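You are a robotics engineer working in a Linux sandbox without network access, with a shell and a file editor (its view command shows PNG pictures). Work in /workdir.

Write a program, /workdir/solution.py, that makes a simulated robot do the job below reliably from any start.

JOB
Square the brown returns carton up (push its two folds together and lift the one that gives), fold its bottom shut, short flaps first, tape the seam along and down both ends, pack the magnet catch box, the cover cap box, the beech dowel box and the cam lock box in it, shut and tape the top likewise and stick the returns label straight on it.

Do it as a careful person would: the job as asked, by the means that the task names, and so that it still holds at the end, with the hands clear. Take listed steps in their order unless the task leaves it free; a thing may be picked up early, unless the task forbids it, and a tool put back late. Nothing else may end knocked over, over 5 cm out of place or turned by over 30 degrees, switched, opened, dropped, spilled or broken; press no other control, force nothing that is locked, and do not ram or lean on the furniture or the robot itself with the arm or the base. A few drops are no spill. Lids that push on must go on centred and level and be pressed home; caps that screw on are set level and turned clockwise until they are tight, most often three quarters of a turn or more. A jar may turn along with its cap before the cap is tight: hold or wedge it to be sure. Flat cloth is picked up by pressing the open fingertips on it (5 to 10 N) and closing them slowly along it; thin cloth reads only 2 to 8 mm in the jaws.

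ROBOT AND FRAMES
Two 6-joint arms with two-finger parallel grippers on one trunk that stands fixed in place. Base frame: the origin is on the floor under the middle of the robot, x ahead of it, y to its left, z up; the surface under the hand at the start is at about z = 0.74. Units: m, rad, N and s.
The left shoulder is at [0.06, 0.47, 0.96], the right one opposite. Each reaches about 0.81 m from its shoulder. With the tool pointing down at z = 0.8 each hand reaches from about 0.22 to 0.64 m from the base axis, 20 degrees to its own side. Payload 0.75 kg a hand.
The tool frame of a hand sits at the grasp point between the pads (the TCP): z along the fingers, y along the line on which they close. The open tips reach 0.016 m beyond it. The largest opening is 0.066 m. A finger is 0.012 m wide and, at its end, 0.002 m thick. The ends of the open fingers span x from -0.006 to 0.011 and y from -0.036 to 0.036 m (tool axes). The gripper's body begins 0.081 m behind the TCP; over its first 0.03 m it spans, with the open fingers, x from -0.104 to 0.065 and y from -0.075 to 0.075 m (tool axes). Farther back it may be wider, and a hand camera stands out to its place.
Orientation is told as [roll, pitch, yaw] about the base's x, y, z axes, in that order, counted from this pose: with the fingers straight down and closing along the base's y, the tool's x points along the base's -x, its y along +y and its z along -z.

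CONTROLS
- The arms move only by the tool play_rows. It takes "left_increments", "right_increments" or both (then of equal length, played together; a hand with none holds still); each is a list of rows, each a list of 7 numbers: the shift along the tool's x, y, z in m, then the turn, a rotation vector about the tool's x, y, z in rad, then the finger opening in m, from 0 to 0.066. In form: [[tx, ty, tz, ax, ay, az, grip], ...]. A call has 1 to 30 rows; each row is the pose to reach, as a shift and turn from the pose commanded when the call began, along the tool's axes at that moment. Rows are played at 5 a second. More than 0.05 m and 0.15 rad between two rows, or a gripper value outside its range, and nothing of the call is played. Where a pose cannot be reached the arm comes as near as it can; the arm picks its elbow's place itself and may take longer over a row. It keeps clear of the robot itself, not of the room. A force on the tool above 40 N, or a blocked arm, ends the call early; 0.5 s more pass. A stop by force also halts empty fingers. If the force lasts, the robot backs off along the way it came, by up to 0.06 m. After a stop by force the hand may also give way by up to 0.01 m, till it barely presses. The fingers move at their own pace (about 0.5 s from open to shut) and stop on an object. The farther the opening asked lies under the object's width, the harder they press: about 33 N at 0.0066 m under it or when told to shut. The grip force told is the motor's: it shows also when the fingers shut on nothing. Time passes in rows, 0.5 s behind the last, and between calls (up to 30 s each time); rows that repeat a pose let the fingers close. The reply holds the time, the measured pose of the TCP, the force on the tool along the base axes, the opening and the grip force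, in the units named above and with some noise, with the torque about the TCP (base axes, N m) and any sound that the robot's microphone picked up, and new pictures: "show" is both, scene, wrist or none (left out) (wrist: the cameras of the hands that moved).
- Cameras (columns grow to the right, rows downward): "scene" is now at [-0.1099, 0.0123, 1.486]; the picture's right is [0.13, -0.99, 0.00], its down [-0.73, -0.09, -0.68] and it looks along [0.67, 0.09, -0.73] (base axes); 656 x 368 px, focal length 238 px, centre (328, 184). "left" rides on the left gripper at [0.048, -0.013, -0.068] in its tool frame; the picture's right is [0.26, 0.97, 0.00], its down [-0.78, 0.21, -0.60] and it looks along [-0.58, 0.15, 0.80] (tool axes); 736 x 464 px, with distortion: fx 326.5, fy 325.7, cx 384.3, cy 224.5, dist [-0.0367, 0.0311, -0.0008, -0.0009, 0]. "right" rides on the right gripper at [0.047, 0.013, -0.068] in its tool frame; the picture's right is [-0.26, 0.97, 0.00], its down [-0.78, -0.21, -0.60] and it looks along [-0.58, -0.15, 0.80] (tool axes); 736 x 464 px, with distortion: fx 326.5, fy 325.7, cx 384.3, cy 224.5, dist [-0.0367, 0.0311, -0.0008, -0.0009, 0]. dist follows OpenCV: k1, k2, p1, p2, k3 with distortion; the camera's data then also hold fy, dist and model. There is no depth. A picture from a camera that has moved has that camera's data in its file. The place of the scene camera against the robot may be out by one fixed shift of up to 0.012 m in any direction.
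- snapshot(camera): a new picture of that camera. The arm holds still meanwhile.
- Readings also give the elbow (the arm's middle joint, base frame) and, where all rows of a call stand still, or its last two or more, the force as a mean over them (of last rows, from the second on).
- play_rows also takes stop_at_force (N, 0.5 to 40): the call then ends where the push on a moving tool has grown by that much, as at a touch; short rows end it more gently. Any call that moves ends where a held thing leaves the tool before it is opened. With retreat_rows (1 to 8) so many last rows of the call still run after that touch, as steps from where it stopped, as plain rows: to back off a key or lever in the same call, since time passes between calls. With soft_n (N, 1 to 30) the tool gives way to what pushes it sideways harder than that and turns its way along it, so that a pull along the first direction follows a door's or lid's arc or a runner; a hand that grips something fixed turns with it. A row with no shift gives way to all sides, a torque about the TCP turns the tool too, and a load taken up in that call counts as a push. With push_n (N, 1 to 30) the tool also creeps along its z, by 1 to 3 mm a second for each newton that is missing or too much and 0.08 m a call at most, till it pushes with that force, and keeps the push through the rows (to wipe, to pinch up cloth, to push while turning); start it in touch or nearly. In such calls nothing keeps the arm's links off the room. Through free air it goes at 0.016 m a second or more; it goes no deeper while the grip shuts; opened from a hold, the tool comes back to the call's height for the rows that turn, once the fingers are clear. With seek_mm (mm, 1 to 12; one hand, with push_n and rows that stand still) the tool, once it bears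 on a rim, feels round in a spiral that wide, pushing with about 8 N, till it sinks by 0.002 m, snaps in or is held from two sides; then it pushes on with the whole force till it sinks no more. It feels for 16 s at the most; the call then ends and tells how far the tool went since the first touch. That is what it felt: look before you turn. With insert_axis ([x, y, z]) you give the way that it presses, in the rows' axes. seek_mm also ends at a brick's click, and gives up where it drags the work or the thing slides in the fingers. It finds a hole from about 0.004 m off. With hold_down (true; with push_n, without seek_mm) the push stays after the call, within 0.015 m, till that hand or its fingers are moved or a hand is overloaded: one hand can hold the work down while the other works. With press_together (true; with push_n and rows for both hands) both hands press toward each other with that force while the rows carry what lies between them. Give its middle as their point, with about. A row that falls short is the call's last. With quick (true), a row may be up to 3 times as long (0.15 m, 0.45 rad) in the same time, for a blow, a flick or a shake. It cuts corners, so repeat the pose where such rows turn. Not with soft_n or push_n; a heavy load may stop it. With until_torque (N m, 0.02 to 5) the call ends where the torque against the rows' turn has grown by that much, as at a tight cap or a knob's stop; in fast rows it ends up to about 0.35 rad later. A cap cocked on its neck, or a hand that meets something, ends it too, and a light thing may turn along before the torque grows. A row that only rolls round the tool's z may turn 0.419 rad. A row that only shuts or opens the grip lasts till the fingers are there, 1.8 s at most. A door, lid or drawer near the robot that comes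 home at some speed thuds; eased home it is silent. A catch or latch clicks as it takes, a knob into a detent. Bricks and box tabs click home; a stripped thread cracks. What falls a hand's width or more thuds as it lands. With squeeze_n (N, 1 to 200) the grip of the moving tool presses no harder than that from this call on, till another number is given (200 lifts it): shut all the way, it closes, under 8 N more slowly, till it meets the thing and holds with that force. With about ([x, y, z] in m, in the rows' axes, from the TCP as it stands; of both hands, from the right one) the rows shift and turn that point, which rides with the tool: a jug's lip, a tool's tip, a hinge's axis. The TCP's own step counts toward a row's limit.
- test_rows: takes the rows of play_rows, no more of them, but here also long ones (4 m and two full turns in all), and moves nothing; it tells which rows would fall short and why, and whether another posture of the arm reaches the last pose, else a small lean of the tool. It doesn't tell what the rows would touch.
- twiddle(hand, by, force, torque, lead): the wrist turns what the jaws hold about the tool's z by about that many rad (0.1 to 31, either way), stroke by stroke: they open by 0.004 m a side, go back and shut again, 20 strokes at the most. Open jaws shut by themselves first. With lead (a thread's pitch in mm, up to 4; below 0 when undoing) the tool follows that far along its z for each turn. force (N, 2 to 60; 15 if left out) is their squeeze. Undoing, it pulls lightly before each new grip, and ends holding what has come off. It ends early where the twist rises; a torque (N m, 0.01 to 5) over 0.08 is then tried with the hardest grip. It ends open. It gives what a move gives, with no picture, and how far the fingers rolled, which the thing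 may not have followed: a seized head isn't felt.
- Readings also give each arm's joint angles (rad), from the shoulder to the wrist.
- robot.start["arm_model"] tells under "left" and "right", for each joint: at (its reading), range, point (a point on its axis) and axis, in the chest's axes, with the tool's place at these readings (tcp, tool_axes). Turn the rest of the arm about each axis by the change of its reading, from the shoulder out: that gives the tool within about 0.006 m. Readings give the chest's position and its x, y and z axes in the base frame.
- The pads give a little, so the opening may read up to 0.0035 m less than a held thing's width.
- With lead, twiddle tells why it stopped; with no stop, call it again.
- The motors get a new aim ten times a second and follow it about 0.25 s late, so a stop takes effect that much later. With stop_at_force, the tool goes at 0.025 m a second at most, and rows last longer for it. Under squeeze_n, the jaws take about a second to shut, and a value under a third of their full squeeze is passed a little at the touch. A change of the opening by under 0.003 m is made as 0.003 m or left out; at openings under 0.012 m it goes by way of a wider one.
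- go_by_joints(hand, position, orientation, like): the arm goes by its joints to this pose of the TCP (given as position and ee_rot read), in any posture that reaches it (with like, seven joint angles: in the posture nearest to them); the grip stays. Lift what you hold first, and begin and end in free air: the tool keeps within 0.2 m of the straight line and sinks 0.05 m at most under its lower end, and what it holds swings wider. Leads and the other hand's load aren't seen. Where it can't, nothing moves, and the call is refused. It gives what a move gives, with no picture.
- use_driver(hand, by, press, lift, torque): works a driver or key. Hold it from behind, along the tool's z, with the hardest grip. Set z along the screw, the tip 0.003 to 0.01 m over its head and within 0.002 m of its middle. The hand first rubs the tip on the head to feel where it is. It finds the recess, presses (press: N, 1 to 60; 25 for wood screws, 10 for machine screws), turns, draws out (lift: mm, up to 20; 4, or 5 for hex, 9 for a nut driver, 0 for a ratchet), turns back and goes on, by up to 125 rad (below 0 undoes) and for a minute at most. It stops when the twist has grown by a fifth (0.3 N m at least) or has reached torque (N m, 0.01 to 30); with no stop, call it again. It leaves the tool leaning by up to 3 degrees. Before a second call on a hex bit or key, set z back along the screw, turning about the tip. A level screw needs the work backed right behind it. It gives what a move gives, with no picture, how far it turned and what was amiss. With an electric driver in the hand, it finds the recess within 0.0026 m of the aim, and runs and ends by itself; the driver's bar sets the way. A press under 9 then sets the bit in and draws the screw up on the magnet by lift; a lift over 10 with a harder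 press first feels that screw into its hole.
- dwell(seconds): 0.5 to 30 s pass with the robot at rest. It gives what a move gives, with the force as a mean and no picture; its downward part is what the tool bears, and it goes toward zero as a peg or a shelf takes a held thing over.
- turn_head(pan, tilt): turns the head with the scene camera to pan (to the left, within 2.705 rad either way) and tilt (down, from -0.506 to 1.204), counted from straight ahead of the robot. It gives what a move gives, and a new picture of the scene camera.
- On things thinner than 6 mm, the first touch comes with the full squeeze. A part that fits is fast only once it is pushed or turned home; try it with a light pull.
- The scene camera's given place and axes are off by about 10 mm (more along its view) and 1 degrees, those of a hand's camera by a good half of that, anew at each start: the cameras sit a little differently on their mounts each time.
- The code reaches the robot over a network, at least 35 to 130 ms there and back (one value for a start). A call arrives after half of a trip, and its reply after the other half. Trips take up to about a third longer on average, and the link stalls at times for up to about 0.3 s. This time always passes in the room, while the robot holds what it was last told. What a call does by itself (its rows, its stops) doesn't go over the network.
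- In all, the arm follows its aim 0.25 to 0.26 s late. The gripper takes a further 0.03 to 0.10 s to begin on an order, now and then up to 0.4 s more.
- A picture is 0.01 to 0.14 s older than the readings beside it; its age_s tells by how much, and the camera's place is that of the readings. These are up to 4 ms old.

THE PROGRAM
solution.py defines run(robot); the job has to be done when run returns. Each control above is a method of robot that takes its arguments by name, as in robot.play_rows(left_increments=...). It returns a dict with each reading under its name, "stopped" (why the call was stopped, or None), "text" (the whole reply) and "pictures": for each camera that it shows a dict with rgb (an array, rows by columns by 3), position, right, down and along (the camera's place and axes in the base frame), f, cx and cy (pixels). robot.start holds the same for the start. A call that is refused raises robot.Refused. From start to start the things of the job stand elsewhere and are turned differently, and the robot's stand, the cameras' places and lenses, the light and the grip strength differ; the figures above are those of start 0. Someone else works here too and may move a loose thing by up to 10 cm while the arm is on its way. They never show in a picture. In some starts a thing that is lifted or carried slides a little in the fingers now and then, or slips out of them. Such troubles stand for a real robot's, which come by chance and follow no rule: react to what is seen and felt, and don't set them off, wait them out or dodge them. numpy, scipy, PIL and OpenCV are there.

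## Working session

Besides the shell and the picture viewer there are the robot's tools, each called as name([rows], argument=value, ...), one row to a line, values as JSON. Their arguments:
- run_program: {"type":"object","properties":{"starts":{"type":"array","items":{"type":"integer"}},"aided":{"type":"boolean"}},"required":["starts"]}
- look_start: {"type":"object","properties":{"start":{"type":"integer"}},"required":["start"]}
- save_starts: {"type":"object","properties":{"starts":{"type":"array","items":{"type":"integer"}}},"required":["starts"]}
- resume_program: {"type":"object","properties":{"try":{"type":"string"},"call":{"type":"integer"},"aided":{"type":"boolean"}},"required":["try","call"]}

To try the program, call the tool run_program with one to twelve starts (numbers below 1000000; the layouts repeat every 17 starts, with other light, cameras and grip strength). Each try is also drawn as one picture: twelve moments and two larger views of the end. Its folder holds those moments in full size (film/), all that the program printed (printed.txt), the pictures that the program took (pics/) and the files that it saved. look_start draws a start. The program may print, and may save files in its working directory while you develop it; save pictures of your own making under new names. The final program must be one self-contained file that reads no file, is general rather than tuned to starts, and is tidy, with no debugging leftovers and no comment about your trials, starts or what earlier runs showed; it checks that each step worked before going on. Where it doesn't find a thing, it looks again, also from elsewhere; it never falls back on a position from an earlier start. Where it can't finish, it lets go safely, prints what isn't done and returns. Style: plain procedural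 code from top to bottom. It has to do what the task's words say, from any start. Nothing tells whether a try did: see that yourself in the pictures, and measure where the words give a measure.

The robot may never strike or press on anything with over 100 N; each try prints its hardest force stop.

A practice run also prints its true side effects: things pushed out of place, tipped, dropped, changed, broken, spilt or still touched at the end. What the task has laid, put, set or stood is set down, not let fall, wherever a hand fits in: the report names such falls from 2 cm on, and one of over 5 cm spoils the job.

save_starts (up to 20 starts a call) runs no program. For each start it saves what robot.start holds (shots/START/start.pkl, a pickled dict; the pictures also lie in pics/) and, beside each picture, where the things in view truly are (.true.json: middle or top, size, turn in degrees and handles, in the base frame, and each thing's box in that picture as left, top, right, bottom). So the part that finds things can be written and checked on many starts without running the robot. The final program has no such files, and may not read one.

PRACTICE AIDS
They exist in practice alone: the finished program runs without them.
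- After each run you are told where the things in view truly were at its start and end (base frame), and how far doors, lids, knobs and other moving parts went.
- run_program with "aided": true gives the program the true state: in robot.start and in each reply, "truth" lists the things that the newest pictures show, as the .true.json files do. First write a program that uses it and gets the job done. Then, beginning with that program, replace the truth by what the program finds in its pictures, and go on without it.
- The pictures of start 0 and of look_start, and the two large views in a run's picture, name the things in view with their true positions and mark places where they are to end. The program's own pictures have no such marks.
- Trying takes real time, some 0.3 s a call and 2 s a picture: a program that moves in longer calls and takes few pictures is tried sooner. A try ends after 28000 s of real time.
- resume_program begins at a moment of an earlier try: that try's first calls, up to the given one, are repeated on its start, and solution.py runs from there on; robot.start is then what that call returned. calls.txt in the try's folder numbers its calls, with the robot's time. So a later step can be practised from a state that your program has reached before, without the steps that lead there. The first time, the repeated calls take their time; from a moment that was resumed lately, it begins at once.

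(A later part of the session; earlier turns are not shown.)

```bash
cd /workdir && cat src/e_fold.py
```

```text
# ---------------------------------------------------------------- the carton

# A stand is a frame on the table under the carton's middle, with x along its length, toward the left hand.
LENGTH, WIDTH, CARD, FLAP = 0.21, 0.15, 0.004, 0.076
LONG_WALL, SHORT_WALL = 0.101, 0.094
END, TOP = LENGTH / 2 + CARD, CARD / 2
UPRIGHT, LYING, UPSIDE_DOWN = 0, 90, 180


def middle_height(roll, skew=0.0):
    """The height of the carton's middle as it rests on the table, rolled about its length from upright."""
    up, across = math.cos(math.radians(roll)), abs(math.sin(math.radians(roll)))
    return across * (WIDTH / 2 * math.cos(math.radians(skew)) + CARD) + abs(up) * (LONG_WALL / 2 + (CARD / 2 if up > 0 else FLAP))


def carton_at(stand, roll, lift=0.0, skew=0.0):
    return stand @ shift(z=middle_height(roll, skew) + lift) @ spin(X, roll)


def carton_blocks(frame, skew, flaps):
    """The walls and flaps about the carton's middle.

    flaps has a row of angles for the top and one for the bottom: the two long flaps, then the two short ones.
    """
    blocks = []
    for wall, side in enumerate((-1, 1, -1, 1)):
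        if wall < 2:
            face, span, height = spin(Z, -skew) @ shift(y=side * WIDTH / 2) @ spin(Z, skew + 90 * side), LENGTH, LONG_WALL
        else:
            face, span, height = shift(side * LENGTH / 2) @ spin(Z, 90 - 90 * side - skew), WIDTH, SHORT_WALL
        blocks.append(block(frame @ face, (0, -span / 2, -height / 2), (CARD, span / 2, height / 2)))
        for end, angle in zip((0, 180), flaps[:, wall]):
            hinge = frame @ face @ spin(X, end) @ shift(CARD / 2, 0, height / 2) @ spin(Y, -angle)
            blocks.append(block(hinge, (-CARD / 2, 0.002 - span / 2, 0), (CARD / 2, span / 2 - 0.002, FLAP)))
    return blocks


def carton_points(roll):
    """Points on the edges of the walls and flaps, in the frame of the stand."""
    blocks = carton_blocks(carton_at(np.eye(4), roll, skew=JOB.skew), JOB.skew, JOB.flaps)
    return block_edges(blocks, 0.012)(blocks)[0]


def note_carton(stand, roll):
    JOB.stand, JOB.roll, points = stand, roll % 360, carton_points(roll)
    JOB.blocks["carton"] = [block(stand, points.min(axis=0), points.max(axis=0))]


def upper_flaps():
    """The angles of the flaps that are uppermost; writing to them changes what is known of the carton."""
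    return JOB.flaps[int(JOB.roll == UPSIDE_DOWN)]


def spot_carton(view, roll, skew):
    """The stand, to a centimetre, near the known one at which the carton's outline best parts card from the rest."""
    vote, best = np.clip(4 * (hue(view) - 0.6), -1, 1), (-math.inf, None)
    moves = corners((-0.14, -0.14, 0), (0.14, 0.14, 0), 29)[::29]
    for turn in range(-48, 49, 8):
        stand = JOB.stand @ spin(Z, turn)
        blocks = carton_blocks(carton_at(stand, roll, skew=skew), skew, JOB.flaps)
        points, ahead = block_edges(blocks, 0.012)(blocks)
        sides = silhouette_sides(view, points, ahead, blocks, [])
        normals = (normals_at(project(view, points), project(view, ahead)) * sides[:, None])[sides != 0]
        pixels = project(view, points[sides != 0] + moves[:, None])
        score = np.nan_to_num(sample(vote, pixels - 3 * normals) - sample(vote, pixels + 3 * normals)).mean(axis=1)
        score -= 0.5 * np.linalg.norm(moves, axis=1) + 0.002 * abs(turn)
        best = max(best, (score.max(), pose(moves[score.argmax()]) @ stand), key=lambda each: each[0])
    return best[1]


def sight_carton(view, roll, skew, loose):
    """Fits the carton. Gives the share of its outline that fits, and its stand, roll, skew and flaps."""
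    def unpack(x):
        return stand @ shift(x[0], x[1]) @ spin(Z, x[2]), roll, skew + x[3], JOB.flaps + x[4:].reshape(2, 4)

    def blocks_at(x):
        moved, _, skewed, flaps = unpack(x)
        return carton_blocks(carton_at(moved, roll, skew=skewed), skewed, flaps)

    stand, play = spot_carton(view, roll, skew), np.full((2, 4), 0.5)
    play[int(roll == UPSIDE_DOWN)] = loose
    edges, hiding = block_edges(blocks_at(np.zeros(12)), 0.006), robot_blocks()
    sizes = np.r_[0.02, 0.02, 10, 2 + 6 * (roll == LYING), play.ravel()]
    x, share = fit_outline(view, warmth(view), lambda x: edges(blocks_at(x)), sizes, (8, 6, 4, 2.5, 2), 10,
                           lambda x: silhouette_sides(view, *edges(blocks_at(x)), blocks_at(x), hiding))
    compare_carton(*unpack(x), share)  #D
    return share, *unpack(x)


def see_carton(loose=1.0, others=()):
    """Finds the carton anew, and its upper flaps within about so many degrees. Gives how far it had moved.

    Where it does not look as expected, the other pairs of roll and skew are tried as well.
    """
    for _ in range(3):
        view = look()
        found = [sight_carton(view, JOB.roll, JOB.skew, loose)]
        found += [sight_carton(view, *other, loose) for other in others if found[0][0] < 0.85]
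        share, stand, roll, skew, flaps = max(found, key=lambda each: each[0])
        if share > 0.55:
            moved = np.abs(put(stand, (END * X, -END * X)) - put(JOB.stand, (END * X, -END * X))).max()
            JOB.skew, JOB.flaps = skew, flaps
            note_carton(stand, roll)
            return moved
        take(JOB.robot.dwell(seconds=1.0))
    raise Trouble("the carton is not to be seen as it should stand")


def check_carton_stayed():
    if see_carton() > 0.008:
        raise Lost("the carton has been moved")


def both(plans, part, squeeze=0.0, along=X, speed=0.08):
    """Takes both hands through a part of their plans, pressing toward each other."""
    glide(*((arm, plan[part], -squeeze * arm.side * along) for arm, plan in zip(ARMS, plans)), speed=speed)


def together(found, room=1.0):
    """The merit, the plans and the first postures of what was found for each arm."""
    return min(room, *(each[0] for each in found)), [each[1] for each in found], [each[2] for each in found]


def take_places(planned, grips, what):
    """Brings both hands to the beginnings of their plans."""
    score, plans, starts = planned
    log("   places", what, round(score, 2))  #D
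    if score <= 0:
        raise Trouble(f"the arms find no way to {what}")
    for arm, plan, posture, grip in zip(ARMS, plans, starts, grips):
        arm.grip = grip
        swing(arm, plan[0], posture)
    return plans


# ---------------------------------------------------------------- squaring up

FLAT_POINTS = outline(rectangle((-0.127, -0.255), (0.127, 0.105), 0.005), 0.012)[0]
FOLD_GRIPS = (OPEN, 0.045)

# By how much the right fold is lifted, step by step, and how hard the folds are pushed together.
BREAKING = [(0, 10), (0.008, 14), (0.012, 16), (0.015, 18), (0.015, 18), (0.01, 20), (0, 22), (0, 24), (0, 26), (0, 28)]

# The opening angle, the tilt, the two hands' leans, the part of the way to the goal, and the squeeze.
SQUARING = [(22, 0, 25, 22, 0, 16), (35, 0.5, 25, 22, 0.05, 11), (60, 1, 30, 22, 0.55, 6), (85, 1, 42, 22, 1, 4),
            (105, 15, 50, 34, 1, 3), (137, 42, 60, 58, 1, 3.5), (105, 12, 50, 32, 1, 1.5), (90, 0, 44, 24, 1, 0)]


def see_flat(near=None):
    """The flat carton's pose as the scene camera sees it, near a pose or anywhere; None where it does not lie flat."""
    view = look()
    flat = spot_flat_carton(view) if near is None else near
    sight = None if flat is None else sight_flat_carton(view, flat, 8)
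    if sight:
        def moved(x):
            return flat @ nudge((x[0], x[1], 0, 0, 0, x[2]))

        def misfit(x):
            return sight[1] @ twist_of(inverse(moved(x) @ sight[0]) @ view.camera)

        x = solve(misfit, vec(0.1, 0.1, 0.5), 15.0, rounds=2)[0]
        log("    flat", fmt(moved(x)[:2, 3], 1, 3), "%.1f" % yaw_of(moved(x)), "misfit %.1f" % np.linalg.norm(misfit(x)), "ERR", fmt((moved(x) - true_flat())[:2, 3], 1000) if true_carton()[0] is not None else "")  #D
        return moved(x) if np.linalg.norm(misfit(x)) < 15 else None


def check_flat_stayed(flat):
    seen = see_flat(flat)
    if seen is None or np.abs(put(seen, FLAT_POINTS) - put(flat, FLAT_POINTS)).max() > 0.006:
        raise Lost("the carton has been moved")


def front_corner(point, heading, lean):
    """The leaning fingers' pose with the leading corners of their tips at a point."""
    return fingers(point, heading, lean) @ shift(x=0.003)


def astride(point, lean):
    """The right hand's pose with its outer fingertip at a point, and the inner one over the carton."""
    return fingers(point, 90, lean, 90) @ shift(y=FOLD_GRIPS[1] / 2)


def at_fold(arm, flat, gap, height):
    """The arm's fingertips beside the flat carton's fold on its side, at a height over the table."""
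    if arm is LEFT:
        return flat @ front_corner((0, LENGTH / 2 + gap, 0.006 + height), -90, 23)
    return flat @ astride((0, -LENGTH / 2 - WIDTH - gap, 0.0025 + height), 22)


def fold_grips(flat, angle, tilt, left_lean, right_lean):
    """Both hands' poses at the folds, with the carton opened to an angle and tilted up on its lower right edge."""
    edge = vec(0, -LENGTH / 2, CARD)
    left = edge + LENGTH * spin(X, tilt)[:3, 1] + 0.0035 * Z
    right = edge - WIDTH * spin(X, tilt - angle)[:3, 1] + 0.0015 * Z
    return flat @ front_corner(left, -90, left_lean), flat @ astride(right, right_lean)


def plan_at_folds(ways):
    """The merit of a way for each hand, for the fingers as well as for the arms."""
    room = min(distance(np.concatenate([put(T, finger_points(grip)) for T in way]), things("carton"))
               for way, grip in zip(ways, FOLD_GRIPS))
    return together([best_plan(arm, [way], obstacles("carton")) for arm, way in zip(ARMS, ways)], room / 0.015)


def plan_breaking(flat):
    return plan_at_folds([[at_fold(arm, flat, *stop) for stop in ((0.012, 0.08), (0.009, 0.03), (0.006, 0.003))] for arm in ARMS])


def plan_opening(flat, goal):
    return plan_at_folds(list(zip(*(fold_grips(blend(flat, goal, key[4]), *key[:4]) for key in SQUARING))))


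def dragging_way(start, goal, stance):
    way = [blend(start, goal, part) @ stance for part in (0, 0.33, 0.67, 1)]
    return [raised(way[0], 0.05), *way, raised(way[-1], 0.06)]


def drag(arms, plans, force):
    """Sets the fingertips flat on a thing, and draws it over the table."""
    glide(*((arm, [raised(plan[1], 0.005)]) for arm, plan in zip(arms, plans)), speed=0.05)
    settle(*arms)
    feel(*((arm, -0.0015 * Z) for arm in arms))
    ways = [[raised(T, (arm.goal - plan[1])[2, 3]) for T in plan[1:]] for arm, plan in zip(arms, plans)]
    glide(*((arm, [way[0]] * 2, -force * Z) for arm, way in zip(arms, ways)))
    glide(*((arm, way[1:-1]) for arm, way in zip(arms, ways)), speed=0.04)
    glide(*((arm, [way[-2], way[-2]], 0 * Z) for arm, way in zip(arms, ways)))
    glide(*((arm, way[-1:]) for arm, way in zip(arms, ways)))
    park(*arms)


def plan_dragging(flat, goal):
    spots = {"left": [(-0.01, 0.06, 0.01), (-0.07, 0.06, 0.01), (-0.09, 0.08, 0.01)],
             "right": [(-0.01, -0.18, 0.015), (-0.06, -0.21, 0.015), (0.03, -0.12, 0.015)]}
    return together([best_plan(arm, [dragging_way(flat, goal, fingers(spot, -heading * arm.side, 4))
                                     for spot in spots[arm.name] for heading in (60, 90, 30)], obstacles("carton"), 0.4)
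                     for arm in ARMS])


def drag_flat(flat, goal):
    plans = take_places(plan_dragging(flat, goal), (0.04, 0.04), "draw the flat carton clear")
    check_flat_stayed(flat)
    drag(ARMS, plans, 7)


def between_tips(poses):
    """From the right hand's outer fingertip to the left hand's fingertips."""
    return put(poses[0], TIP * Z) - put(poses[1], (0, -FOLD_GRIPS[1] / 2, TIP))


def break_open(flat):
    """Pushes the flat carton's two folds together and lifts the right one, until it gives. Gives the carton's pose.

    The left fingertips stand on the table; the right fold rests on the sloping pad of the outer finger.
    """
    plans, inward = take_places(plan_breaking(flat), FOLD_GRIPS, "get at the carton's folds"), flat[:3, 1]
    check_flat_stayed(flat)
    both(plans, slice(1, None), speed=0.06)
    settle(LEFT, RIGHT)
    feel((LEFT, -0.0015 * Z), (RIGHT, -0.0015 * Z))
    log("   TOUCH", fmt([(arm.goal - at_fold(arm, flat, 0, 0))[2, 3] for arm in ARMS], 1000))  #D
    glide((LEFT, [LEFT.goal] * 2, -5 * Z), (RIGHT, [raised(RIGHT.goal, 0.0015)] * 2))
    feel((RIGHT, 0.003 * inward))
    log("   LOW %.1f" % (1000 * np.linalg.norm(between_tips((LEFT.pose, RIGHT.pose)))), fmt(miss(LEFT), 1000), fmt(miss(RIGHT), 1000))  #D
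    move(RIGHT, pose(-0.005 * inward) @ RIGHT.goal, pose(0.0065 * Z - 0.005 * inward) @ RIGHT.goal)
    settle(RIGHT, within=0.0007)
    log("   UP", fmt(miss(RIGHT), 1000))  #D
    feel((RIGHT, 0.002 * inward))
    span = np.linalg.norm(between_tips((LEFT.pose, RIGHT.pose)))
    log("   SPAN %.1f" % (1000 * span), fmt(miss(LEFT), 1000), fmt(miss(RIGHT), 1000)); peek("c", RIGHT)  #D
    for lift, squeeze in BREAKING:
        along = unit(between_tips((LEFT.pose, RIGHT.pose)))
        give_way(RIGHT, along)
        lifted = pose(lift * unit(Z - along * along[2])) @ RIGHT.goal
        glide((LEFT, [LEFT.goal] * 3, -6 * Z - squeeze * along),
              (RIGHT, [blend(RIGHT.goal, lifted, part) for part in (0.33, 0.67, 1)], squeeze * along))
        across = between_tips((LEFT.pose, RIGHT.pose))
        shrunk, height = span - np.linalg.norm(across), -across[2]
        log("   B", squeeze, "h %.0f" % (1000 * height), "shrunk %.1f" % (1000 * shrunk), fmt(miss(LEFT), 1000), fmt(miss(RIGHT), 1000), "F", fmt(LEFT.force, 1, 0), fmt(RIGHT.force, 1, 0), "w%.1f" % (1000 * RIGHT.width)); peek("b")  #D
        if shrunk > 0.015 and height < 0.03:
            raise Trouble("the fingers slip off the carton's folds")
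        if shrunk > 0.009 and height > 0.04:
            return flat @ shift(y=(LEFT.pose - at_fold(LEFT, flat, 0, 0))[:3, 3] @ inward)
    raise Trouble("the carton does not open")


def open_past_square(flat, goal, keys):
    """Takes the folds through the keys, well past square, so that the carton springs back square."""
    for before, after in zip(keys, keys[1:]):
        grips = [fold_grips(blend(flat, goal, key[4]), *key[:4]) for key in np.linspace(before, after, 5)[1:]]
        both(list(zip(*grips)), slice(None), after[5], unit(between_tips(grips[-1])), 0.06)
        log("   A", after[0], fmt(miss(LEFT), 1000), fmt(miss(RIGHT), 1000), "F", fmt(LEFT.force, 1, 0), fmt(RIGHT.force, 1, 0), "w%.1f" % (1000 * RIGHT.width)); peek("phi%d" % after[0])  #D
        if after[0] > 130:
            take(JOB.robot.dwell(seconds=5))
    away = [shift(*(0.02 * arm.side * goal[:3, 1] + 0.01 * Z)) @ arm.goal for arm in ARMS]
    both([[T] for T in away], slice(None), speed=0.05)
    glide((LEFT, [shift(y=0.03, z=0.15) @ away[0]]), (RIGHT, [raised(away[1], 0.06)]), speed=0.2)
    JOB.skew = -1.5
    note_carton(goal @ spin(Z, 90), LYING)


# ---------------------------------------------------------------- moving the carton

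def clasp(arm, spot, bearing, twirl):
    """The open fingertips flat on the short wall at the arm's end, the hand tilted a little toward a bearing."""
    return (pose(arm.side * END * X + spot) @ spin(X, bearing) @ spin(Z, 90 + 90 * arm.side) @ shift(-0.0007)
            @ fingers((0, 0, 0), 0, 83, twirl))


def cage(arm, diagonal, roll, lean, twirl):
    """The open fingers astride an upright corner at the arm's end."""
    upright = spin(X, -roll) @ spin(Z, 90 - 90 * arm.side)
    corner = upright @ shift(END, diagonal * (WIDTH / 2 + CARD), 0.025) @ spin(Z, 45 * diagonal)
    return corner @ fingers((0.006 * math.cos(math.radians(lean)) - OPEN / 2, 0, 0), 180, lean, twirl)


def plan_carrying(way, grips, outward, leeway_out):
    """Plans for both hands to come in along the outward line, take the carton through a list of poses, and leave."""
    found = []
    for arm in ARMS:
        out, options = pose(arm.side * leeway_out * outward), []
        for grip in grips(arm):
            options.append([way[0] @ out @ grip, *(carton @ grip for carton in way), way[-1] @ out @ grip,
                            raised(way[-1] @ out @ grip, 0.01)])
        found.append(best_plan(arm, options, obstacles("carton")))
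    room = room_for(put(inverse(carton_at(np.eye(4), UPRIGHT)), carton_points(UPRIGHT)), way[2:])
    return together(found, room)


def plan_turn(start, first_roll, goal, last_roll):
    """A quarter turn about the carton's length, held between the hands by its short walls."""
    way = [carton_at(blend(start, goal, part), first_roll + (last_roll - first_roll) * part, 0.015)
           for part in np.linspace(0, 1, 9)]
    way = [carton_at(start, first_roll), *way, carton_at(goal, last_roll, 0.003)]
    up = sum(spin(X, -roll)[:3, 2] for roll in (first_roll, last_roll))
    spot = up * (0, 0.033, 0.036 if up[2] > 0 else 0.005)
    return plan_carrying(way, lambda arm: [clasp(arm, spot, offset - (first_roll + last_roll) / 2, twirl)
                                           for offset in (45, -45, 30, -30) for twirl in (0, 180)], X, 0.022)


def plan_slide(start, goal, roll):
    """A slide on the table, with the hands astride opposite corners. Flaps that stand up need them to lean well."""
    way = [carton_at(blend(start, goal, part), roll) for part in np.linspace(0, 1, 7)]
    leans = (55, 47, 40, 62) + (32, 25) * int(JOB.flaps[int(roll == UPSIDE_DOWN)].min() > 80)
    return max((plan_carrying(way, lambda arm: [cage(arm, diagonal, roll, lean, 0) for lean in leans],
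                              spin(X, -roll)[:3, :3] @ unit((1, diagonal, 0)), 0.025) for diagonal in (-1, 1)),
               key=lambda each: each[0])


def carry(planned, squeeze, what):
    plans = take_places(planned, (OPEN, OPEN), what)
    check_carton_stayed()
    first, last = (unit(plans[0][k][:3, 3] - plans[0][k + step][:3, 3]) for k, step in ((0, 1), (-2, -1)))
    both(plans, slice(1, 2), speed=0.04)
    both([[plan[1]] * 3 for plan in plans], slice(None), squeeze, first)
    both(plans, slice(2, -3), squeeze, last)
    both(plans, slice(-3, -2), squeeze, last, 0.03)
    both([[plan[-3]] * 3 for plan in plans], slice(None))
    both(plans, slice(-2, None), speed=0.06)


def turn_carton(stand, roll):
    before = JOB.roll
    carry(plan_turn(JOB.stand, before, stand, roll), 8, "turn the carton")
    note_carton(stand, roll)
    see_carton(others=[(before, JOB.skew)])
    if JOB.roll == before:
        raise Trouble("the carton has not turned over")


def slide_carton(stand):
    carry(plan_slide(JOB.stand, stand, JOB.roll), 4, "slide the carton")
    note_carton(stand, JOB.roll)
    see_carton()
```

```bash
cd /workdir && cat src/f_flaps.py src/g_tape.py
```

```text
# ---------------------------------------------------------------- the flaps

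LONG, SHORT = slice(0, 2), slice(2, 4)
SPREAD = -35


def rim(stand=None, roll=None):
    """The frame amid the hinges of the long flaps that are uppermost."""
    stand, roll = (JOB.stand, JOB.roll) if stand is None else (stand, roll)
    return stand @ shift(z=middle_height(roll) + LONG_WALL / 2)


def long_hinge(top, side):
    """The frame of a long flap's hinge, with x outward and z up."""
    return top @ spin(Z, 90 * side) @ shift(x=(WIDTH + CARD) / 2)


def short_hinge(top, side):
    return top @ spin(Z, 90 - 90 * side) @ shift((LENGTH + CARD) / 2, 0, (SHORT_WALL - LONG_WALL) / 2)


def on_flap(hinge, angle, radius, skew, lean, roll, gap=0.0):
    """The fingertips on the outer face of a flap that is folded in by an angle."""
    return hinge @ fingers(put(spin(Y, -angle), (CARD + gap, 0, radius)), 180 + skew, lean, roll)


def plan_pair(options_for):
    """The best plans for both hands, the right one clear of the left."""
    found, blocks = [], obstacles("carton")
    for arm in ARMS:
        found.append(best_plan(arm, options_for(arm), blocks))
        blocks = blocks + [each for T in (found[0][1] or [])[4:-4:3] for each in hand_blocks(T)]
    return together(found)


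def there_and_back(first, way, lift):
    """A plan that leads to a way and along it, comes back by four poses, and rises from there."""
    return [first, *way, *way[-2:-6:-1], raised(way[-5], lift)]


def plan_spreading(top):
    def option(arm, lean, skew):
        way = [on_flap(long_hinge(top, -arm.side), angle, 0.05, skew, lean, 0, -0.012) for angle in range(18, -79, -12)]
        return there_and_back(raised(way[0], 0.05), way, 0.05)
    return plan_pair(lambda arm: [option(arm, *each) for each in ((30, 90), (30, 110), (40, 90), (30, 70))])


def plan_short_folds(top):
    def option(arm, roll):
        hinge = short_hinge(top, arm.side)
        way = [on_flap(hinge, angle, 0.045, 0, np.interp(angle, (90, 135, 180), (20, 10, -5)), roll)
               for angle in np.linspace(0, 165, 9)]
        return there_and_back(on_flap(hinge, 0, 0.05, 0, 20, roll, 0.022), way, 0.085)
    return plan_pair(lambda arm: [option(arm, roll) for roll in (90, -90)])


def plan_long_folds(top, first):
    """Plans to fold in the long flaps, which stand at the first angle."""
    def option(arm, *stance):
        hinge = long_hinge(top, -arm.side)
        way = [on_flap(hinge, angle, np.interp(angle, (-30, 0), (0.055, 0.04)), *stance)
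               for angle in (*np.linspace(first, 30, 4), 45, 60, 75, 88, 97)]
        return there_and_back(on_flap(hinge, first, 0.06, *stance, 0.032), way, 0.04)
    return plan_pair(lambda arm: [option(arm, skew, lean, roll) for lean in (40, 50) for skew in (30, 0, -30, 45, -45)
                                  for roll in (180, 90, -90)])


def bend_flaps(planned, force, what, which, angle):
    """Takes both hands through their plans, letting the creases set halfway, and looks for the flaps near an angle.

    The hands go step by step, since the carton slides away from one that gets ahead.
    """
    plans = take_places(planned, (0.0, 0.0), what)
    check_carton_stayed()
    both(plans, slice(1, 2), speed=0.04)
    for k in range(2, len(plans[0]) - 5):
        glide(*((arm, [plan[k]], force * unit((plan[k] - plan[k - 1])[:3, 3])) for arm, plan in zip(ARMS, plans)), speed=0.04)
    peek("bent")  #D
    take(JOB.robot.dwell(seconds=5))
    both(plans, slice(-5, None), speed=0.06)
    upper_flaps()[which] = angle
    note_carton(JOB.stand, JOB.roll)
    park(LEFT, RIGHT)
    see_carton(12)


def spread_long_flaps():
    """Bends the long flaps outward, so that the hand fits in between them."""
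    bend_flaps(plan_spreading(rim()), 0, "spread the flaps", LONG, SPREAD)


def fold_short_flaps():
    """Folds the short flaps well past level, so that they spring back to level."""
    bend_flaps(plan_short_folds(rim()), 0, "fold the short flaps", SHORT, 90)


def fold_long_flaps():
    bend_flaps(plan_long_folds(rim(), upper_flaps()[LONG].min()), 6, "fold the long flaps", LONG, 52)


# ---------------------------------------------------------------- taping

# The gun's frame lies amid its roller, with x along the handle toward the nose and y toward the blade and the roll.
ROLLER = 0.012
GUN_PARTS = [((-0.165, -0.012, -0.029), (0.012, 0.118, 0.029)), ((-0.298, 0.022, -0.029), (-0.165, 0.049, 0.02))]
GUN_MASS, GUN_MIDDLE, GUN_HANDLE = 0.24, vec(-0.1, 0.05, 0), vec(-0.182, 0.0354, 0)
GUN_ROLL = vec(-0.1074, 0.0624, 0)
GUN_BODIES = cylinder(GUN_ROLL, 0.054, 0.027), rounded_box((-0.298, 0.024, -0.019), (-0.165, 0.0468, 0.019), 0.008)
GUN_GRIP = fingers(GUN_HANDLE - 0.008 * Z, 0, -3, 180)
ON_END, ON_TOP, DOWN_END = END + ROLLER, TOP + ROLLER, -0.048

# The roller's place along and above the seam, and how far the nose is swung forward from straight down.
GUN_WAY = [(-0.145, 0.04, 10), (-0.14, DOWN_END, 15), (-ON_END, DOWN_END, 15), (-ON_END, 0, 10), (-0.11, 0.02, 20),
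           (-0.045, ON_TOP, 15), (0, ON_TOP, -10), (0.07, ON_TOP, -10), (0.095, ON_TOP, -42), (0.13, ON_TOP, -57),
           (ON_END, DOWN_END, -57), (ON_END, DOWN_END, -30), (0.16, -0.03, -30), (0.16, 0.04, -30)]


def spot_gun(view, centre, half):
    """Likely poses of the gun, to a centimetre, by its red hub and handle and its orange roll."""
    red, green, blue = np.moveaxis(np.log(cv2.GaussianBlur(view.rgb, (0, 0), 0.7) + 12), -1, 0)
    scarlet, orange = (red - green > 0.4) & (green - blue < 0.25), (red - blue > 0.6) & (green - blue > 0.25)
    parts = [(scarlet, lambda u, v: np.hypot(u, v) < 0.028), (orange, lambda u, v: abs(np.hypot(u, v) - 0.046) < 0.006),
             (scarlet, lambda u, v: within((0.055, 0.009))(u + 0.125, v + 0.027))]
    found = spot(view, parts, centre, half, TABLE + 0.052, 0.004, range(-180, 180, 4), 2)
    log("    gun spot", [round(float(f[0]), 2) for f in found])  #D
    return [raised(roll, -0.023) @ pose(-GUN_ROLL) for score, roll in found if score > 0.68]


def sight_gun(view, gun, sizes=(0.01, 0.01, 0.002, 0.003, 0.003, 0.08), reach=0.01, least=0.55):
    """Fits the outlines of the gun's roll and handle. Gives the gun's pose, or None."""
    image, handle = warmth(view), gun @ pose(GUN_HANDLE)
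    for search in (reach, reach / 3):
        segments = [each for body in GUN_BODIES for each in silhouette(view, handle, body - GUN_HANDLE)]
        handle, share = fit_rigid(view, image, handle, segments, sizes, search, 15)
    log("    gun", fmt(twist_of(inverse(gun @ pose(GUN_HANDLE)) @ handle), 1000), "%.2f" % share)  #D
    return handle @ pose(-GUN_HANDLE) if share > least else None


def gun_at(x, z, nose, top=None, hold=None):
    """The tool's pose with the roller at a place over the seam, and the gun's nose swung forward from straight down."""
    top, hold = (rim(), JOB.hold) if top is None else (top, hold)
    return top @ pose((x, 0, z), np.column_stack([-Z, -X, Y])) @ spin(Z, -nose) @ hold


def plan_taping(top, hold=GUN_GRIP):
    return merit(RIGHT, [gun_at(*each, top, hold) for each in GUN_WAY], obstacles("carton", "gun"))


def plan_end_hold(top):
    """The left hand's open fingers on both long flaps, at the end where the tape stops."""
    return best_plan(LEFT, [[top @ fingers((0.085, 0, z), 180, 6, roll) for z in (0.075, 0.004)]
                            for roll in (180, 170, 190, 162, 198)], obstacles("carton"))


def plan_side_hold(top):
    """The left hand's fingers on the far long flap, out of the gun's way."""
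    return best_plan(LEFT, [[top @ fingers((0.05, -0.057, z), heading, 27, 180) for z in (0.045, 0.005)]
                            for heading in (110, 100, 120)], obstacles("carton"))


def hold_down(planned, force):
    score, plan, posture = planned
    if score <= 0:
        raise Trouble("the left arm finds no way to hold the carton down")
    LEFT.grip = OPEN
    swing(LEFT, plan[0], posture)
    move(LEFT, plan[1], speed=0.04)
    move(LEFT, *[plan[1]] * 3, push=-force * Z)


def let_up():
    move(LEFT, *[LEFT.goal] * 2, push=0 * Z)
    move(LEFT, raised(LEFT.goal, 0.04), speed=0.05)


def plan_gun_grip(gun):
    """The way down to the handle. The wrist cannot roll quite half round, which a slight cant makes up for."""
    grips = [gun @ pose(GUN_HANDLE) @ spin(X, cant) @ spin(Z, twist) @ pose(-GUN_HANDLE) @ GUN_GRIP
             for twist in (0, 2, -2, 4, -4, 8, -8) for cant in (0, 2, -2, 3.5, -3.5)]
    for grip in grips:
        room, posture = best_posture(RIGHT, [raised(grip, z) for z in (0.06, 0.03, 0)])
        if room > 0.04:
            return grip, posture
    raise Trouble("the right arm finds no way to the tape gun's handle")


def carry_gun(hold):
    """Notes the tool's pose in the frame of the gun that it holds."""
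    JOB.hold, gun = hold, inverse(hold)
    RIGHT.point, RIGHT.load = gun[:3, 3], (GUN_MASS, put(gun, GUN_MIDDLE))
    RIGHT.held = put(gun, np.concatenate([corners(low, high, 3) for low, high in GUN_PARTS]))


def note_gun(gun):
    JOB.gun, JOB.blocks["gun"] = gun, [block(gun, low, high) for low, high in GUN_PARTS]


def find_gun():
    note_gun(find(RIGHT, "tape gun", spot_gun, sight_gun, GUN_MIDDLE - 0.04 * X, JOB.gun))


def see_gun_in_hand():
    """Finds how the gun has settled between the fingers."""
    view = look(RIGHT)
    tool = view.camera @ inverse(eye_in_tool(RIGHT))
    if not 0.017 < RIGHT.width < 0.028:
        raise Lost("the tape gun is not between the fingers")
    gun = sight_gun(view, tool @ inverse(JOB.hold), (0.006, 0.0015, 0.006, 0.015, 0.12, 0.015), 0.008, 0.35)
    carry_gun(JOB.hold if gun is None else inverse(gun) @ tool)


def lift_gun():
    grip, posture = plan_gun_grip(JOB.gun)
    RIGHT.grip, hold = 0.05, inverse(JOB.gun) @ grip
    swing(RIGHT, raised(grip, 0.06), posture)
    JOB.gun = close_in(RIGHT, JOB.gun, hold, lambda view, gun: sight_gun(view, gun, least=0.45), [raised(hold, 0.06)])
    set_grip(RIGHT, 0.0, squeeze_n=200)
    del JOB.blocks["gun"]
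    carry_gun(GUN_GRIP)
    move(RIGHT, raised(RIGHT.goal, 0.02), speed=0.03)
    move(RIGHT, raised(RIGHT.goal, 0.04), speed=0.08)
    see_gun_in_hand()


def take_gun():
    for _ in range(5):
        try:
            return lift_gun()
        except Lost as why:
            log("   LOST", why)  #D
            empty_hand(RIGHT)
            find_gun()
    raise Trouble("the tape gun cannot be held")


def put_gun_back():
    """Lays the gun down where it was taken from."""
    grip, posture = plan_gun_grip(JOB.gun)
    grip = grip @ inverse(GUN_GRIP) @ JOB.hold
    swing(RIGHT, raised(grip, 0.06), posture_near(RIGHT, raised(grip, 0.06), posture))
    move(RIGHT, raised(grip, 0.03), grip, speed=0.04)
    empty_hand(RIGHT)
    move(RIGHT, grip)
    set_grip(RIGHT, 0.05)
    move(RIGHT, raised(grip, 0.07))
    note_gun(JOB.gun)
    park(RIGHT)


def heard(sound):
    """Whether the sound has been heard since the last time of asking."""
    was, JOB.heard = sound in JOB.heard, JOB.heard.replace(sound, "")
    return was


def roll_to(x, z, nose, press, ahead, slack):
    """Rolls on to a place, pressing on the carton, and pulling the harder the more the roller trails.

    Gives how far off that place the roller ends.
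    """
    tape, top = JOB.tape, rim()
    goal = vec(x, 0, z) + tape.offset
    for _ in range(5):
        push = top[:3, :3] @ (press + tape.pull * ahead + tape.aside * Y)
        move(RIGHT, gun_at(goal[0], goal[2], nose), push=push, speed=0.04)
        off = put(inverse(top) @ RIGHT.pose, RIGHT.point) - goal
        log("  R", fmt(goal - tape.offset, 1000, 0), "off", fmt(off, 1000), "pull %.1f aside %.1f" % (tape.pull, tape.aside), "w%.1f" % (RIGHT.width * 1000), "e5 %.0f" % (1000 * (postures_as_read(RIGHT, RIGHT.sent) - RIGHT.q)[5]), JOB.heard[-10:])  #D
        tape.pull = np.clip(tape.pull - 300 * (off @ ahead), -2, 8)
        tape.aside = np.clip(tape.aside - 250 * off[1], -5, 5)
        if off @ ahead > -slack:
            return off
    raise Trouble("the tape gun is stuck")


def anchor_tape():
    """Presses the tape's end on the first end wall, and rolls up until the tape is heard to come off the roll."""
    tape = JOB.tape
    for force in (4.5, 5.5, 6.5):
        tape.pull = 0.0
        roll_to(-ON_END - 0.005, DOWN_END, 15, 0 * X, -Z, 0.004)
        tape.pull = 0.0
        heard("rip")
        tape.offset[0] += roll_to(-ON_END, DOWN_END, 15, force * X, Z, 1.0)[0] - 0.002
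        tape.pull = 1.0
        for z in (-0.034, -0.018):
            roll_to(-ON_END, z, 14, force * X, Z, 0.008)
        if heard("rip"):
            return
        roll_to(-ON_END - 0.005, -0.018, 15, 0 * X, Z, 1.0)
    raise Trouble("the tape does not stick to the carton")


def tape_onto_top():
    tape = JOB.tape
    roll_to(-ON_END, -0.002, 10, 4 * X, Z, 0.003)
    roll_to(0.002 - ON_END, 0.010, 15, 3.5 * X, Z, 0.003)
    roll_to(0.008 - ON_END, ON_TOP + 0.006, 20, 2.5 * X, Z, 0.002)
    tape.pull, tape.offset = 2.0, tape.offset / 2
    roll_to(-0.095, ON_TOP + 0.008, 20, 0 * Z, X, 0.005)
    tape.offset[2] = roll_to(-0.092, ON_TOP + 0.003, 20, -7 * Z, X, 0.006)[2] + 0.003
    for x in (-0.07, -0.045):
        roll_to(x, ON_TOP, 15, -7 * Z, X, 0.006)


def tape_along_and_down():
    """The roller goes round the second edge without pressing, which would tip the carton."""
    tape = JOB.tape
    tape.pull = 0.5
    for x in (-0.02, 0.01, 0.04, 0.07):
        roll_to(x, ON_TOP, -10, -6 * Z, X, 0.008)
        if x > 0 and see_carton() > 0.012:
            raise Trouble("the tape gun drags the carton along")
    for x, nose, force in ((0.09, -20, 5), (0.095, -42, 4), (0.103, -48, 3)):
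        roll_to(x, ON_TOP, nose, -force * Z, X, 0.008)
    roll_to(0.115, ON_TOP + 0.002, -55, 0 * Z, X, 0.004)
    roll_to(ON_END + 0.009, ON_TOP, -57, 0 * Z, X, 0.004)
    tape.pull, tape.offset = 0.3, np.zeros(3)
    roll_to(ON_END + 0.009, 0.0, -57, 0 * Z, -Z, 0.004)
    roll_to(ON_END + 0.007, -0.012, -57, 0 * Z, -Z, 0.004)
    for z in (-0.014, -0.03, DOWN_END):
        roll_to(ON_END, z, -57, -2.5 * X, -Z, 0.006)


def cut_tape():
    """Swings the blade into the tape."""
    heard("snap")
    for nose in (-50, -44, -38, -32, -26, -20):
        roll_to(ON_END, DOWN_END, nose, -2 * X, -Z, 0.02)
        if heard("snap"):
            for stop in np.r_[np.linspace((ON_END + 0.02, DOWN_END, nose), GUN_WAY[-2], 3), np.linspace(*GUN_WAY[-2:], 4)[1:]]:
                move(RIGHT, gun_at(*stop), push=0 * Z, speed=0.06)
            return
    raise Trouble("the tape is not cut")


def tape_seam():
    """Holds the long flaps shut, and runs the tape up one end, along the seam and down the other end."""
    take_gun()
    hold_down(plan_end_hold(rim()), 10)
    upper_flaps()[:] = 90
    see_carton()
    score, posture = plan_taping(rim(), JOB.hold)
    log("   taping", round(score, 2))  #D
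    if score <= 0:
        raise Trouble("the right arm finds no way along the seam")
    swing(RIGHT, gun_at(*GUN_WAY[0]), posture)
    see_gun_in_hand()
    move(RIGHT, gun_at(*GUN_WAY[0]), gun_at(*GUN_WAY[1]), speed=0.06)
    JOB.tape = SimpleNamespace(offset=np.zeros(3), pull=0.0, aside=0.0)
    anchor_tape()
    tape_onto_top()
    peek("top")  #D
    let_up()
    move(LEFT, shift(0.04, 0.1, 0.05) @ LEFT.goal)
    hold_down(plan_side_hold(rim()), 14)
    tape_along_and_down()
    peek("b")  #D
    cut_tape()
    let_up()
    park(LEFT)
    put_gun_back()
    see_carton()
```

```bash
cd /workdir && cat src/d_find.py src/dev_tools.py dev/b1.py
```

```text
# ---------------------------------------------------------------- fitting outlines

def drops(image, pixels, normals, reach, least):
    """For each pixel the way along its normal to the best drop of the image within reach, near ones preferred."""
    step = max(0.5, reach / 24)
    ways = np.arange(-reach - 3 * step, reach + 3.5 * step, step)
    profile = sample(image, pixels[:, None] + normals[:, None] * ways[:, None])
    drop = np.nan_to_num(profile[:, :-4] - profile[:, 4:])
    before, here, after, ways = drop[:, :-2], drop[:, 1:-1], drop[:, 2:], ways[3:-3]
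    worth = np.where((here >= before) & (here > after) & (here > least), here / (1 + (1.5 * ways / reach) ** 2), 0)
    best = np.arange(len(pixels)), worth.argmax(axis=1)
    peak = 0.5 * (after - before)[best] / np.maximum((2 * here - before - after)[best], 1e-6)
    return np.where(worth[best] > 0, ways[best[1]] + step * peak, np.nan)


def fit_outline(view, image, outline_at, sizes, reaches, least, sides_at=None):
    """Fits the unknowns of an outline to where the image drops. Gives them and the share of the outline that fits.

    sides_at may tell for each point on which side the outside lies, or with 0 that it does not show.
    """
    x, share = np.zeros(len(sizes)), 0.0
    for reach in reaches:
        points, ahead = outline_at(x)
        sides = sides_at(x) if sides_at else np.ones(len(points))
        pixels = project(view, points)
        normals = normals_at(pixels, project(view, ahead)) * sides[:, None]
        shown = np.flatnonzero((sides != 0) & np.isfinite(sample(image, pixels)))
        ways = drops(image, pixels[shown], normals[shown], reach, least)
        good, ways = shown[np.isfinite(ways)], ways[np.isfinite(ways)]
        if len(good) < 12:
            return x, 0.0

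        def misfit(unknowns):
            return np.sum((project(view, outline_at(unknowns)[0][good]) - pixels[good]) * normals[good], axis=1) - ways

        x = solve(misfit, sizes, reach / 5, guess=x)[0]
        share = np.sum(np.abs(misfit(x)) < 0.4 * reach) / len(shown)
    return x, share


def first_hit(origin, rays, blocks):
    """How far along each ray the first of the blocks lies, in lengths of the ray."""
    nearest = np.full(len(rays), np.inf)
    for frame, half in blocks:
        start, along = put(frame, origin), rays @ frame[:3, :3].T + 1e-12
        ends = (np.stack([-half, half])[:, None] - start) / along
        enter, leave = ends.min(axis=0).max(axis=1), ends.max(axis=0).min(axis=1)
        nearest = np.where((enter < leave) & (leave > 0), np.minimum(nearest, enter), nearest)
    return nearest


def block_edges(blocks, spacing):
    """Points along the edges of the blocks, and a point a little farther on for each."""
    found = [np.array(outline([(corner, corner + 2 * half * axis) for axis in np.eye(3) if half @ axis > spacing
                               for corner in corners(-half, half) if corner @ axis < 0], spacing)) for _, half in blocks]
    return lambda moved: np.concatenate([put(inverse(frame), each) for (frame, _), each in zip(moved, found)], axis=1)


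def silhouette_sides(view, points, ahead, blocks, hiding):
    """For points on the edges of blocks, on which side the camera sees past all of them, or 0."""
    eye = view.camera[:3, 3]
    aside = np.cross(ahead - points, points - eye)
    aside *= 0.0004 / np.linalg.norm(aside, axis=1, keepdims=True)
    left, right = (np.isinf(first_hit(eye, points + way * aside - eye, blocks)) for way in (1, -1))
    return (1.0 * right - left) * (first_hit(eye, points - eye, hiding) > 1)


def robot_blocks():
    """What of the robot may hide things from the scene camera."""
    return [PLATFORM] + [each for arm in ARMS for each in arm_blocks(arm) + [
        block(arm.pose, (-0.02, -arm.width / 2 - 0.02, -0.08), (0.02, arm.width / 2 + 0.02, TIP))]]


def rectangle(low, high, z=0.0):
    ring = [(low[0], low[1], z), (high[0], low[1], z), (high[0], high[1], z), (low[0], high[1], z)]
    return list(zip(ring, ring[1:] + ring[:1]))


def cylinder(middle, radius, half):
    return np.array([middle + put(spin(Z, turn), (radius, 0, z)) for turn in range(0, 360, 15) for z in (-half, half)])


def rounded_box(low, high, radius):
    ball = [radius * unit(way) for way in corners((-1, -1, -1), (1, 1, 1), 4)]
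    return np.concatenate([corner + ball for corner in corners(np.add(low, radius), np.subtract(high, radius))])


def silhouette(view, frame, body):
    """The outline, as the camera sees it, of a convex body whose corners are given in a frame."""
    ring = body[cv2.convexHull(project(view, put(frame, body)).astype(np.float32), clockwise=True, returnPoints=False)[:, 0]]
    return [pair for pair in zip(ring, np.roll(ring, -1, axis=0)) if np.linalg.norm(pair[1] - pair[0]) > 0.001]


def fit_rigid(view, image, frame, segments, sizes, reach, least):
    """Fits the pose of a frame that carries an outline, looking so far for it. Gives the pose and the share that fits."""
    points, ahead = outline(segments, 0.003)
    first = reach * view.lens[0, 0] / np.linalg.norm(put(frame, points.mean(axis=0)) - view.camera[:3, 3])
    x, share = fit_outline(view, image, lambda x: put(frame @ nudge(x), np.array([points, ahead])), np.array(sizes),
                           np.geomspace(max(first, 3), 3, 5), least)
    return frame @ nudge(x), share


def spot(view, parts, centre, half, height, step, yaws, count=1):
    """The scores and poses of the best matches of a level pattern. Each part is an image and a test for its area."""
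    tops = [from_above(view, image.astype(np.float32), centre, (half, half), height, step) for image, _ in parts]
    grid, places = np.stack(np.meshgrid(*[np.arange(-60, 61) * step] * 2, indexing="ij"), -1), tops[0][1]
    scores = []
    for yaw in yaws:
        areas = [inside(*np.moveaxis(grid @ spin(Z, yaw)[:2, :2], -1, 0)).astype(np.float32) for _, inside in parts]
        scores.append(np.prod([np.maximum(cv2.filter2D(np.nan_to_num(top), -1, area / area.sum(), borderType=cv2.BORDER_CONSTANT), 0)
                               for (top, _), area in zip(tops, areas)], axis=0))
    scores, found = np.array(scores), []
    for _ in range(count):
        turn, *place = np.unravel_index(scores.argmax(), scores.shape)
        found.append((scores.max() ** (1 / len(parts)), pose(places[tuple(place)]) @ spin(Z, yaws[turn])))
        scores[:, np.linalg.norm(places - places[tuple(place)], axis=-1) < 0.042] = 0
    return found


def within(half, outer=None):
    """The test for a rectangle about the origin, or for the band between it and a margin outside it."""
    def test(u, v):
        beyond = np.maximum(np.abs(u) - half[0], np.abs(v) - half[1])
        return beyond < 0 if outer is None else (beyond > 0) & (beyond < outer)
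    return test


def look_at(arm, target, distance_off, attempt=0):
    """Looks down at a target between the open fingers, from another side at each attempt. Gives the view, or None."""
    bearing = math.degrees(math.atan2(*(target - arm.shoulder)[1::-1]))
    slants = [(8, 0), (24, 55), (24, -55), (34, 0), (16, 110), (16, -110), (20, 0)]
    views = [[aiming(arm, target - distance_off * (spin(Z, bearing + side) @ spin(Y, 90 - slant))[:3, 0], target, bearing + turn)]
             for slant, side in np.roll(slants, -attempt, axis=0) for turn in (180 + 0.6 * side, 0.6 * side)]
    score, plan, posture = best_plan(arm, views, obstacles(), 0.4)
    if score <= 0:
        return None
    arm.grip = OPEN
    swing(arm, plan[0], posture)
    return look(arm)


def find(arm, what, spot_in, sight_in, middle, last=None):
    """Finds a thing exactly with a hand camera: where the scene camera suggests, where it last was, or anywhere."""
    for attempt in range(3):
        places = [put(rough, middle) for rough in spot_in(look(), (0.42, 0.0), 0.75) + [last] if rough is not None]
        for place in places + [vec(0.45, aside * arm.side, TABLE) for aside in (0.25, 0.55)] * (attempt > 0):
            view = look_at(arm, place, 0.3 + 0.04 * attempt, attempt)
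            for rough in spot_in(view, place[:2], 0.25) if view else []:
                thing = sight_in(view, rough)
                if thing is not None:
                    return thing
        park(*ARMS)
    raise Trouble(f"the {what} is not to be seen")


def close_in(arm, thing, hold, sight, stops):
    """Takes the hand to its hold on a thing by way of stops, at each of which it finds the thing anew.

    The hold and the stops are given in the thing's frame. Gives the thing's pose.
    """
    for stop in stops:
        move(arm, thing @ stop, speed=0.08)
        thing = sight(look(arm), thing)
        if thing is None:
            raise Lost("a thing is no longer where it was seen")
    move(arm, thing @ stops[-1], thing @ hold, speed=0.05)
    settle(arm)
    return thing


def empty_hand(arm):
    arm.point, arm.load, arm.held = np.zeros(3), (0.0, np.zeros(3)), np.zeros((0, 3))


def either(found, otherwise):
    return otherwise if found is None else found

# ---------------------------------------------------------------- development only
import pickle, time, base64, zlib, traceback
DEV = SimpleNamespace(calls=0, truth=[], n=0, log=None, tag="", clock=0.0, quiet=False, rows=[], names=[])
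def log(*a):
    if DEV.log is None: DEV.log = open("log.txt", "w")
    print(*a, file=DEV.log, flush=True)
class Counted:
    def __init__(s, robot): s._r = robot
    def __getattr__(s, name):
        a = getattr(s._r, name)
        if name in ("start", "Refused"): return a
        def call(**kw):
            r = a(**kw)
            DEV.calls += 1
            if isinstance(r, dict):
                if r.get("truth") and name == "snapshot": DEV.truth = r["truth"]
                DEV.clock = r.get("clock", DEV.clock)
            return r
        return call
def fmt(v, k=1, d=1): return "[" + " ".join("%.*f" % (d, x * k) for x in v) + "]"
def trace(arms, reply):
    extra = [l for l in reply["text"].split("\n") if l and "joints allow" not in l and not l.startswith(("left_", "right_", "clock", "chest", "head", "stops so", "truth", "pictures"))]
    for arm in arms:
        e = twist_of(pose(-arm.goal[:3, 3]) @ arm.pose @ inverse(pose((0, 0, 0), arm.goal[:3, :3])))
        log("    %d %s p%s e%s r%s f%s w%.1f q%s" % (DEV.calls, arm.name[0], fmt(put(arm.pose, TIP * Z), 1, 3), fmt(e[:3], 1000), fmt(np.degrees(e[3:])), fmt(arm.force, 1, 0), arm.width * 1000, fmt(arm.q, 1, 1)))
        c = postures_as_read(arm, arm.sent) if postures(arm, pose(arm.error[6:9]) @ arm.sent) else arm.q
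        DEV.rows.append((DEV.calls, arm.name, arm.q, arm.aim, c, arm.force, arm.torque, arm.drag.copy(), arm.push.copy(), arm.load))
    if extra or reply["stopped"]: log("    !!", reply["stopped"], "|".join(extra)[:300])
def angles(tr):
    K, phi, flaps = true_carton()
    where = "" if K is None else "K%s x%s z%s" % (fmt(K[:3, 3], 1, 3), fmt(K[:3, 0], 1, 2), fmt(K[:3, 2], 1, 2))
    return "%s phi=%.1f " % (where, phi) + " ".join("%s=%.0f" % kv for kv in sorted(flaps.items()) if abs(kv[1]) > 1.5)
def keep(view, name):
    DEV.n += 1
    file = "v%03d%s_%s" % (DEV.n, name[0], DEV.tag)
    with open(file + ".pkl", "wb") as f:
        v = dict(vars(view)); v["rgb"] = view.rgb.astype(np.uint8)
        pickle.dump({"view": v, "name": DEV.tag, "calls": DEV.calls, "truth": DEV.truth, "arms": [dict(vars(a)) for a in ARMS], "job": {k: x for k, x in vars(JOB).items() if k != "robot"}}, f)
    log(" ", file, "t=%.0f" % DEV.clock, angles(DEV.truth) if name == "scene" else "")
def peek(tag, arm=None):
    old, DEV.tag = DEV.tag, tag
    v = look(arm); DEV.tag = old
    return v
def true(name):
    for t in DEV.truth:
        if t["name"] in (name, ("brown returns carton " + name).strip()): return t
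def true_carton():
    """Tube frame (x to the left wall, y to the back wall, z to the top), wall angle, flap angles."""
    w = true("left wall") or true("right wall")
    phi = w["now"] if w else (180 - true("back wall")["now"] if true("back wall") else 90)
    s = vec(-math.cos(math.radians(phi)), math.sin(math.radians(phi)), 0); n = vec(s[1], -s[0], 0)
    mid = {"front": (-0.075 * s, -Y, 0.0505), "back": (0.075 * s, Y, 0.0505), "left": (0.105 * X, n, 0.047), "right": (-0.105 * X, -n, 0.047)}
    A, B, flaps = [], [], {}
    for k, (c, out, h) in mid.items():
        t = true("" if k == "front" else k + " wall")
        if t and "centre" in t: A.append(c + 0.002 * out); B.append(t["centre"])
        for e, sg in (("top", 1), ("bottom", -1)):
            t = true("%s %s flap" % (k, e))
            if t:
                p = c + 0.002 * out + sg * h * Z; f = math.radians(t["now"]); flaps[k[0] + e[0]] = t["now"]
                A += [p, p + 0.038 * (sg * math.cos(f) * Z - math.sin(f) * out)]; B += [t["pivot"], t["centre"]]
    if len(A) < 4: return None, phi, flaps
    A, B = np.array(A), np.array(B, float)
    u, _, vt = np.linalg.svd((B - B.mean(0)).T @ (A - A.mean(0))); R = u @ np.diag([1, 1, np.linalg.det(u @ vt)]) @ vt
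    return pose(B.mean(0) - R @ A.mean(0), R), phi, flaps
def true_flat():
    K, phi, _ = true_carton()
    c = put(K, 0.075 * vec(math.cos(math.radians(phi)), -math.sin(math.radians(phi)), 0))
    return on_table(c[0], c[1], yaw_of(K) - 90)
def checkpoint(name):
    DEV.tag = name
    log("==", name, "call", DEV.calls, "t=%.0f" % DEV.clock, "real %.0f" % (time.time() - DEV.t0))
    with open("ck_%s.pkl" % name, "wb") as f:
        pickle.dump({"name": name, "truth": DEV.truth, "calls": DEV.calls, "arms": [dict(vars(a)) for a in ARMS], "job": {k: v for k, v in vars(JOB).items() if k != "robot"}}, f)
def dev_run(robot, steps):
    DEV.t0 = time.time()
    robot = Counted(robot)
    names = [s.__name__ + "2" * (s in steps[:k]) for k, s in enumerate(steps)]
    steps = list(zip(steps, names))
    if RESUME:
        ck = pickle.loads(zlib.decompress(base64.b64decode(RESUME)))
        for a, d in zip(ARMS, ck["arms"]): vars(a).update(d)
        vars(JOB).update(ck["job"]); JOB.robot = robot; DEV.calls = ck["calls"]; DEV.truth = ck.get("truth", [])
        steps = steps[names.index(FIRST or ck["name"]):]
    else:
        begin(robot)
    try:
        for s, name in steps:
            checkpoint(name)
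            persist(s)
            if name == LAST: break
        checkpoint("end")
    except Exception:
        tb = traceback.format_exc().strip().split("\n"); log("FAILED", tb[-1], [l.split(", ", 1)[1] for l in tb if l.startswith("  File")][-6:]); print("FAILED", tb[-1])
    with open("rows.pkl", "wb") as f: pickle.dump(DEV.rows, f)
def spy(arm, eye, target, low=0.79):
    best = None
    for h in range(0, 360, 15):
        T = aiming(arm, np.array(eye, float), target, h) @ np.eye(4)
        for roll in range(0, 360, 15):
            T = aiming(arm, np.array(eye, float), target, h); room, q = best_posture(arm, [T])
            z = min(put(T, p)[2] for p in ((0, 0.04, 0.016), (0, -0.04, 0.016), (0, 0.075, -0.09), (0, -0.075, -0.09), (-0.104, 0, -0.12), (0, 0, -0.2)))
            if z > low and room > 0.05 and (best is None or min(room, 0.3) + z > best[0]): best = (min(room, 0.3) + z, T, q)
            break
    if best is None: raise Trouble("no spy pose")
    swing(arm, best[1], best[2])
def true_stand():
    K, phi, _ = true_carton()
    x = K[:3, 0] if JOB.stand[:3, 0] @ K[:3, 0] > 0 else -K[:3, 0]
    return on_table(K[0, 3], K[1, 3], math.degrees(math.atan2(x[1], x[0])))
def true_things():
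    JOB.blocks = getattr(JOB, "blocks", {})
    for t in DEV.truth:
        key = {"label feeder": "feeder", "returns board": "board", "red tape gun": "gun"}.get(t["name"], t["name"] if t["name"].endswith(" box") else None)
        if key: s = t["size"]; JOB.blocks[key] = [block(on_table(*t["centre"][:2], t["yaw"]), (-s[0] / 2, -s[1] / 2, 0), (s[0] / 2, s[1] / 2, t["foot_top_z"][1] - TABLE))]
def compare_carton(stand, roll, skew, flaps, share):
    K, phi, fl = true_carton()
    text = "    carton r%d (%.3f %.3f %.1f) skew %.1f flaps %s share %.2f" % (roll, *stand[:2, 3], yaw_of(stand), skew, fmt(flaps[int(roll == 180)], 1, 0), share)
    if K is not None: text += " ERR %s %.1f skew %.1f" % (fmt((stand - K)[:2, 3], 1000), wrap(yaw_of(stand) - yaw_of(K), 180), phi - 90)
    log(text)
def gun_true():
    t = true("red tape gun")
    return pose(t["centre"]) @ spin(Z, t["yaw"]) @ shift(0.0343 + 0.1074, 0.008 - 0.0624)
def persist(step): return step()
def run(robot): dev_run(robot, [s for s, _ in STEPS])
```

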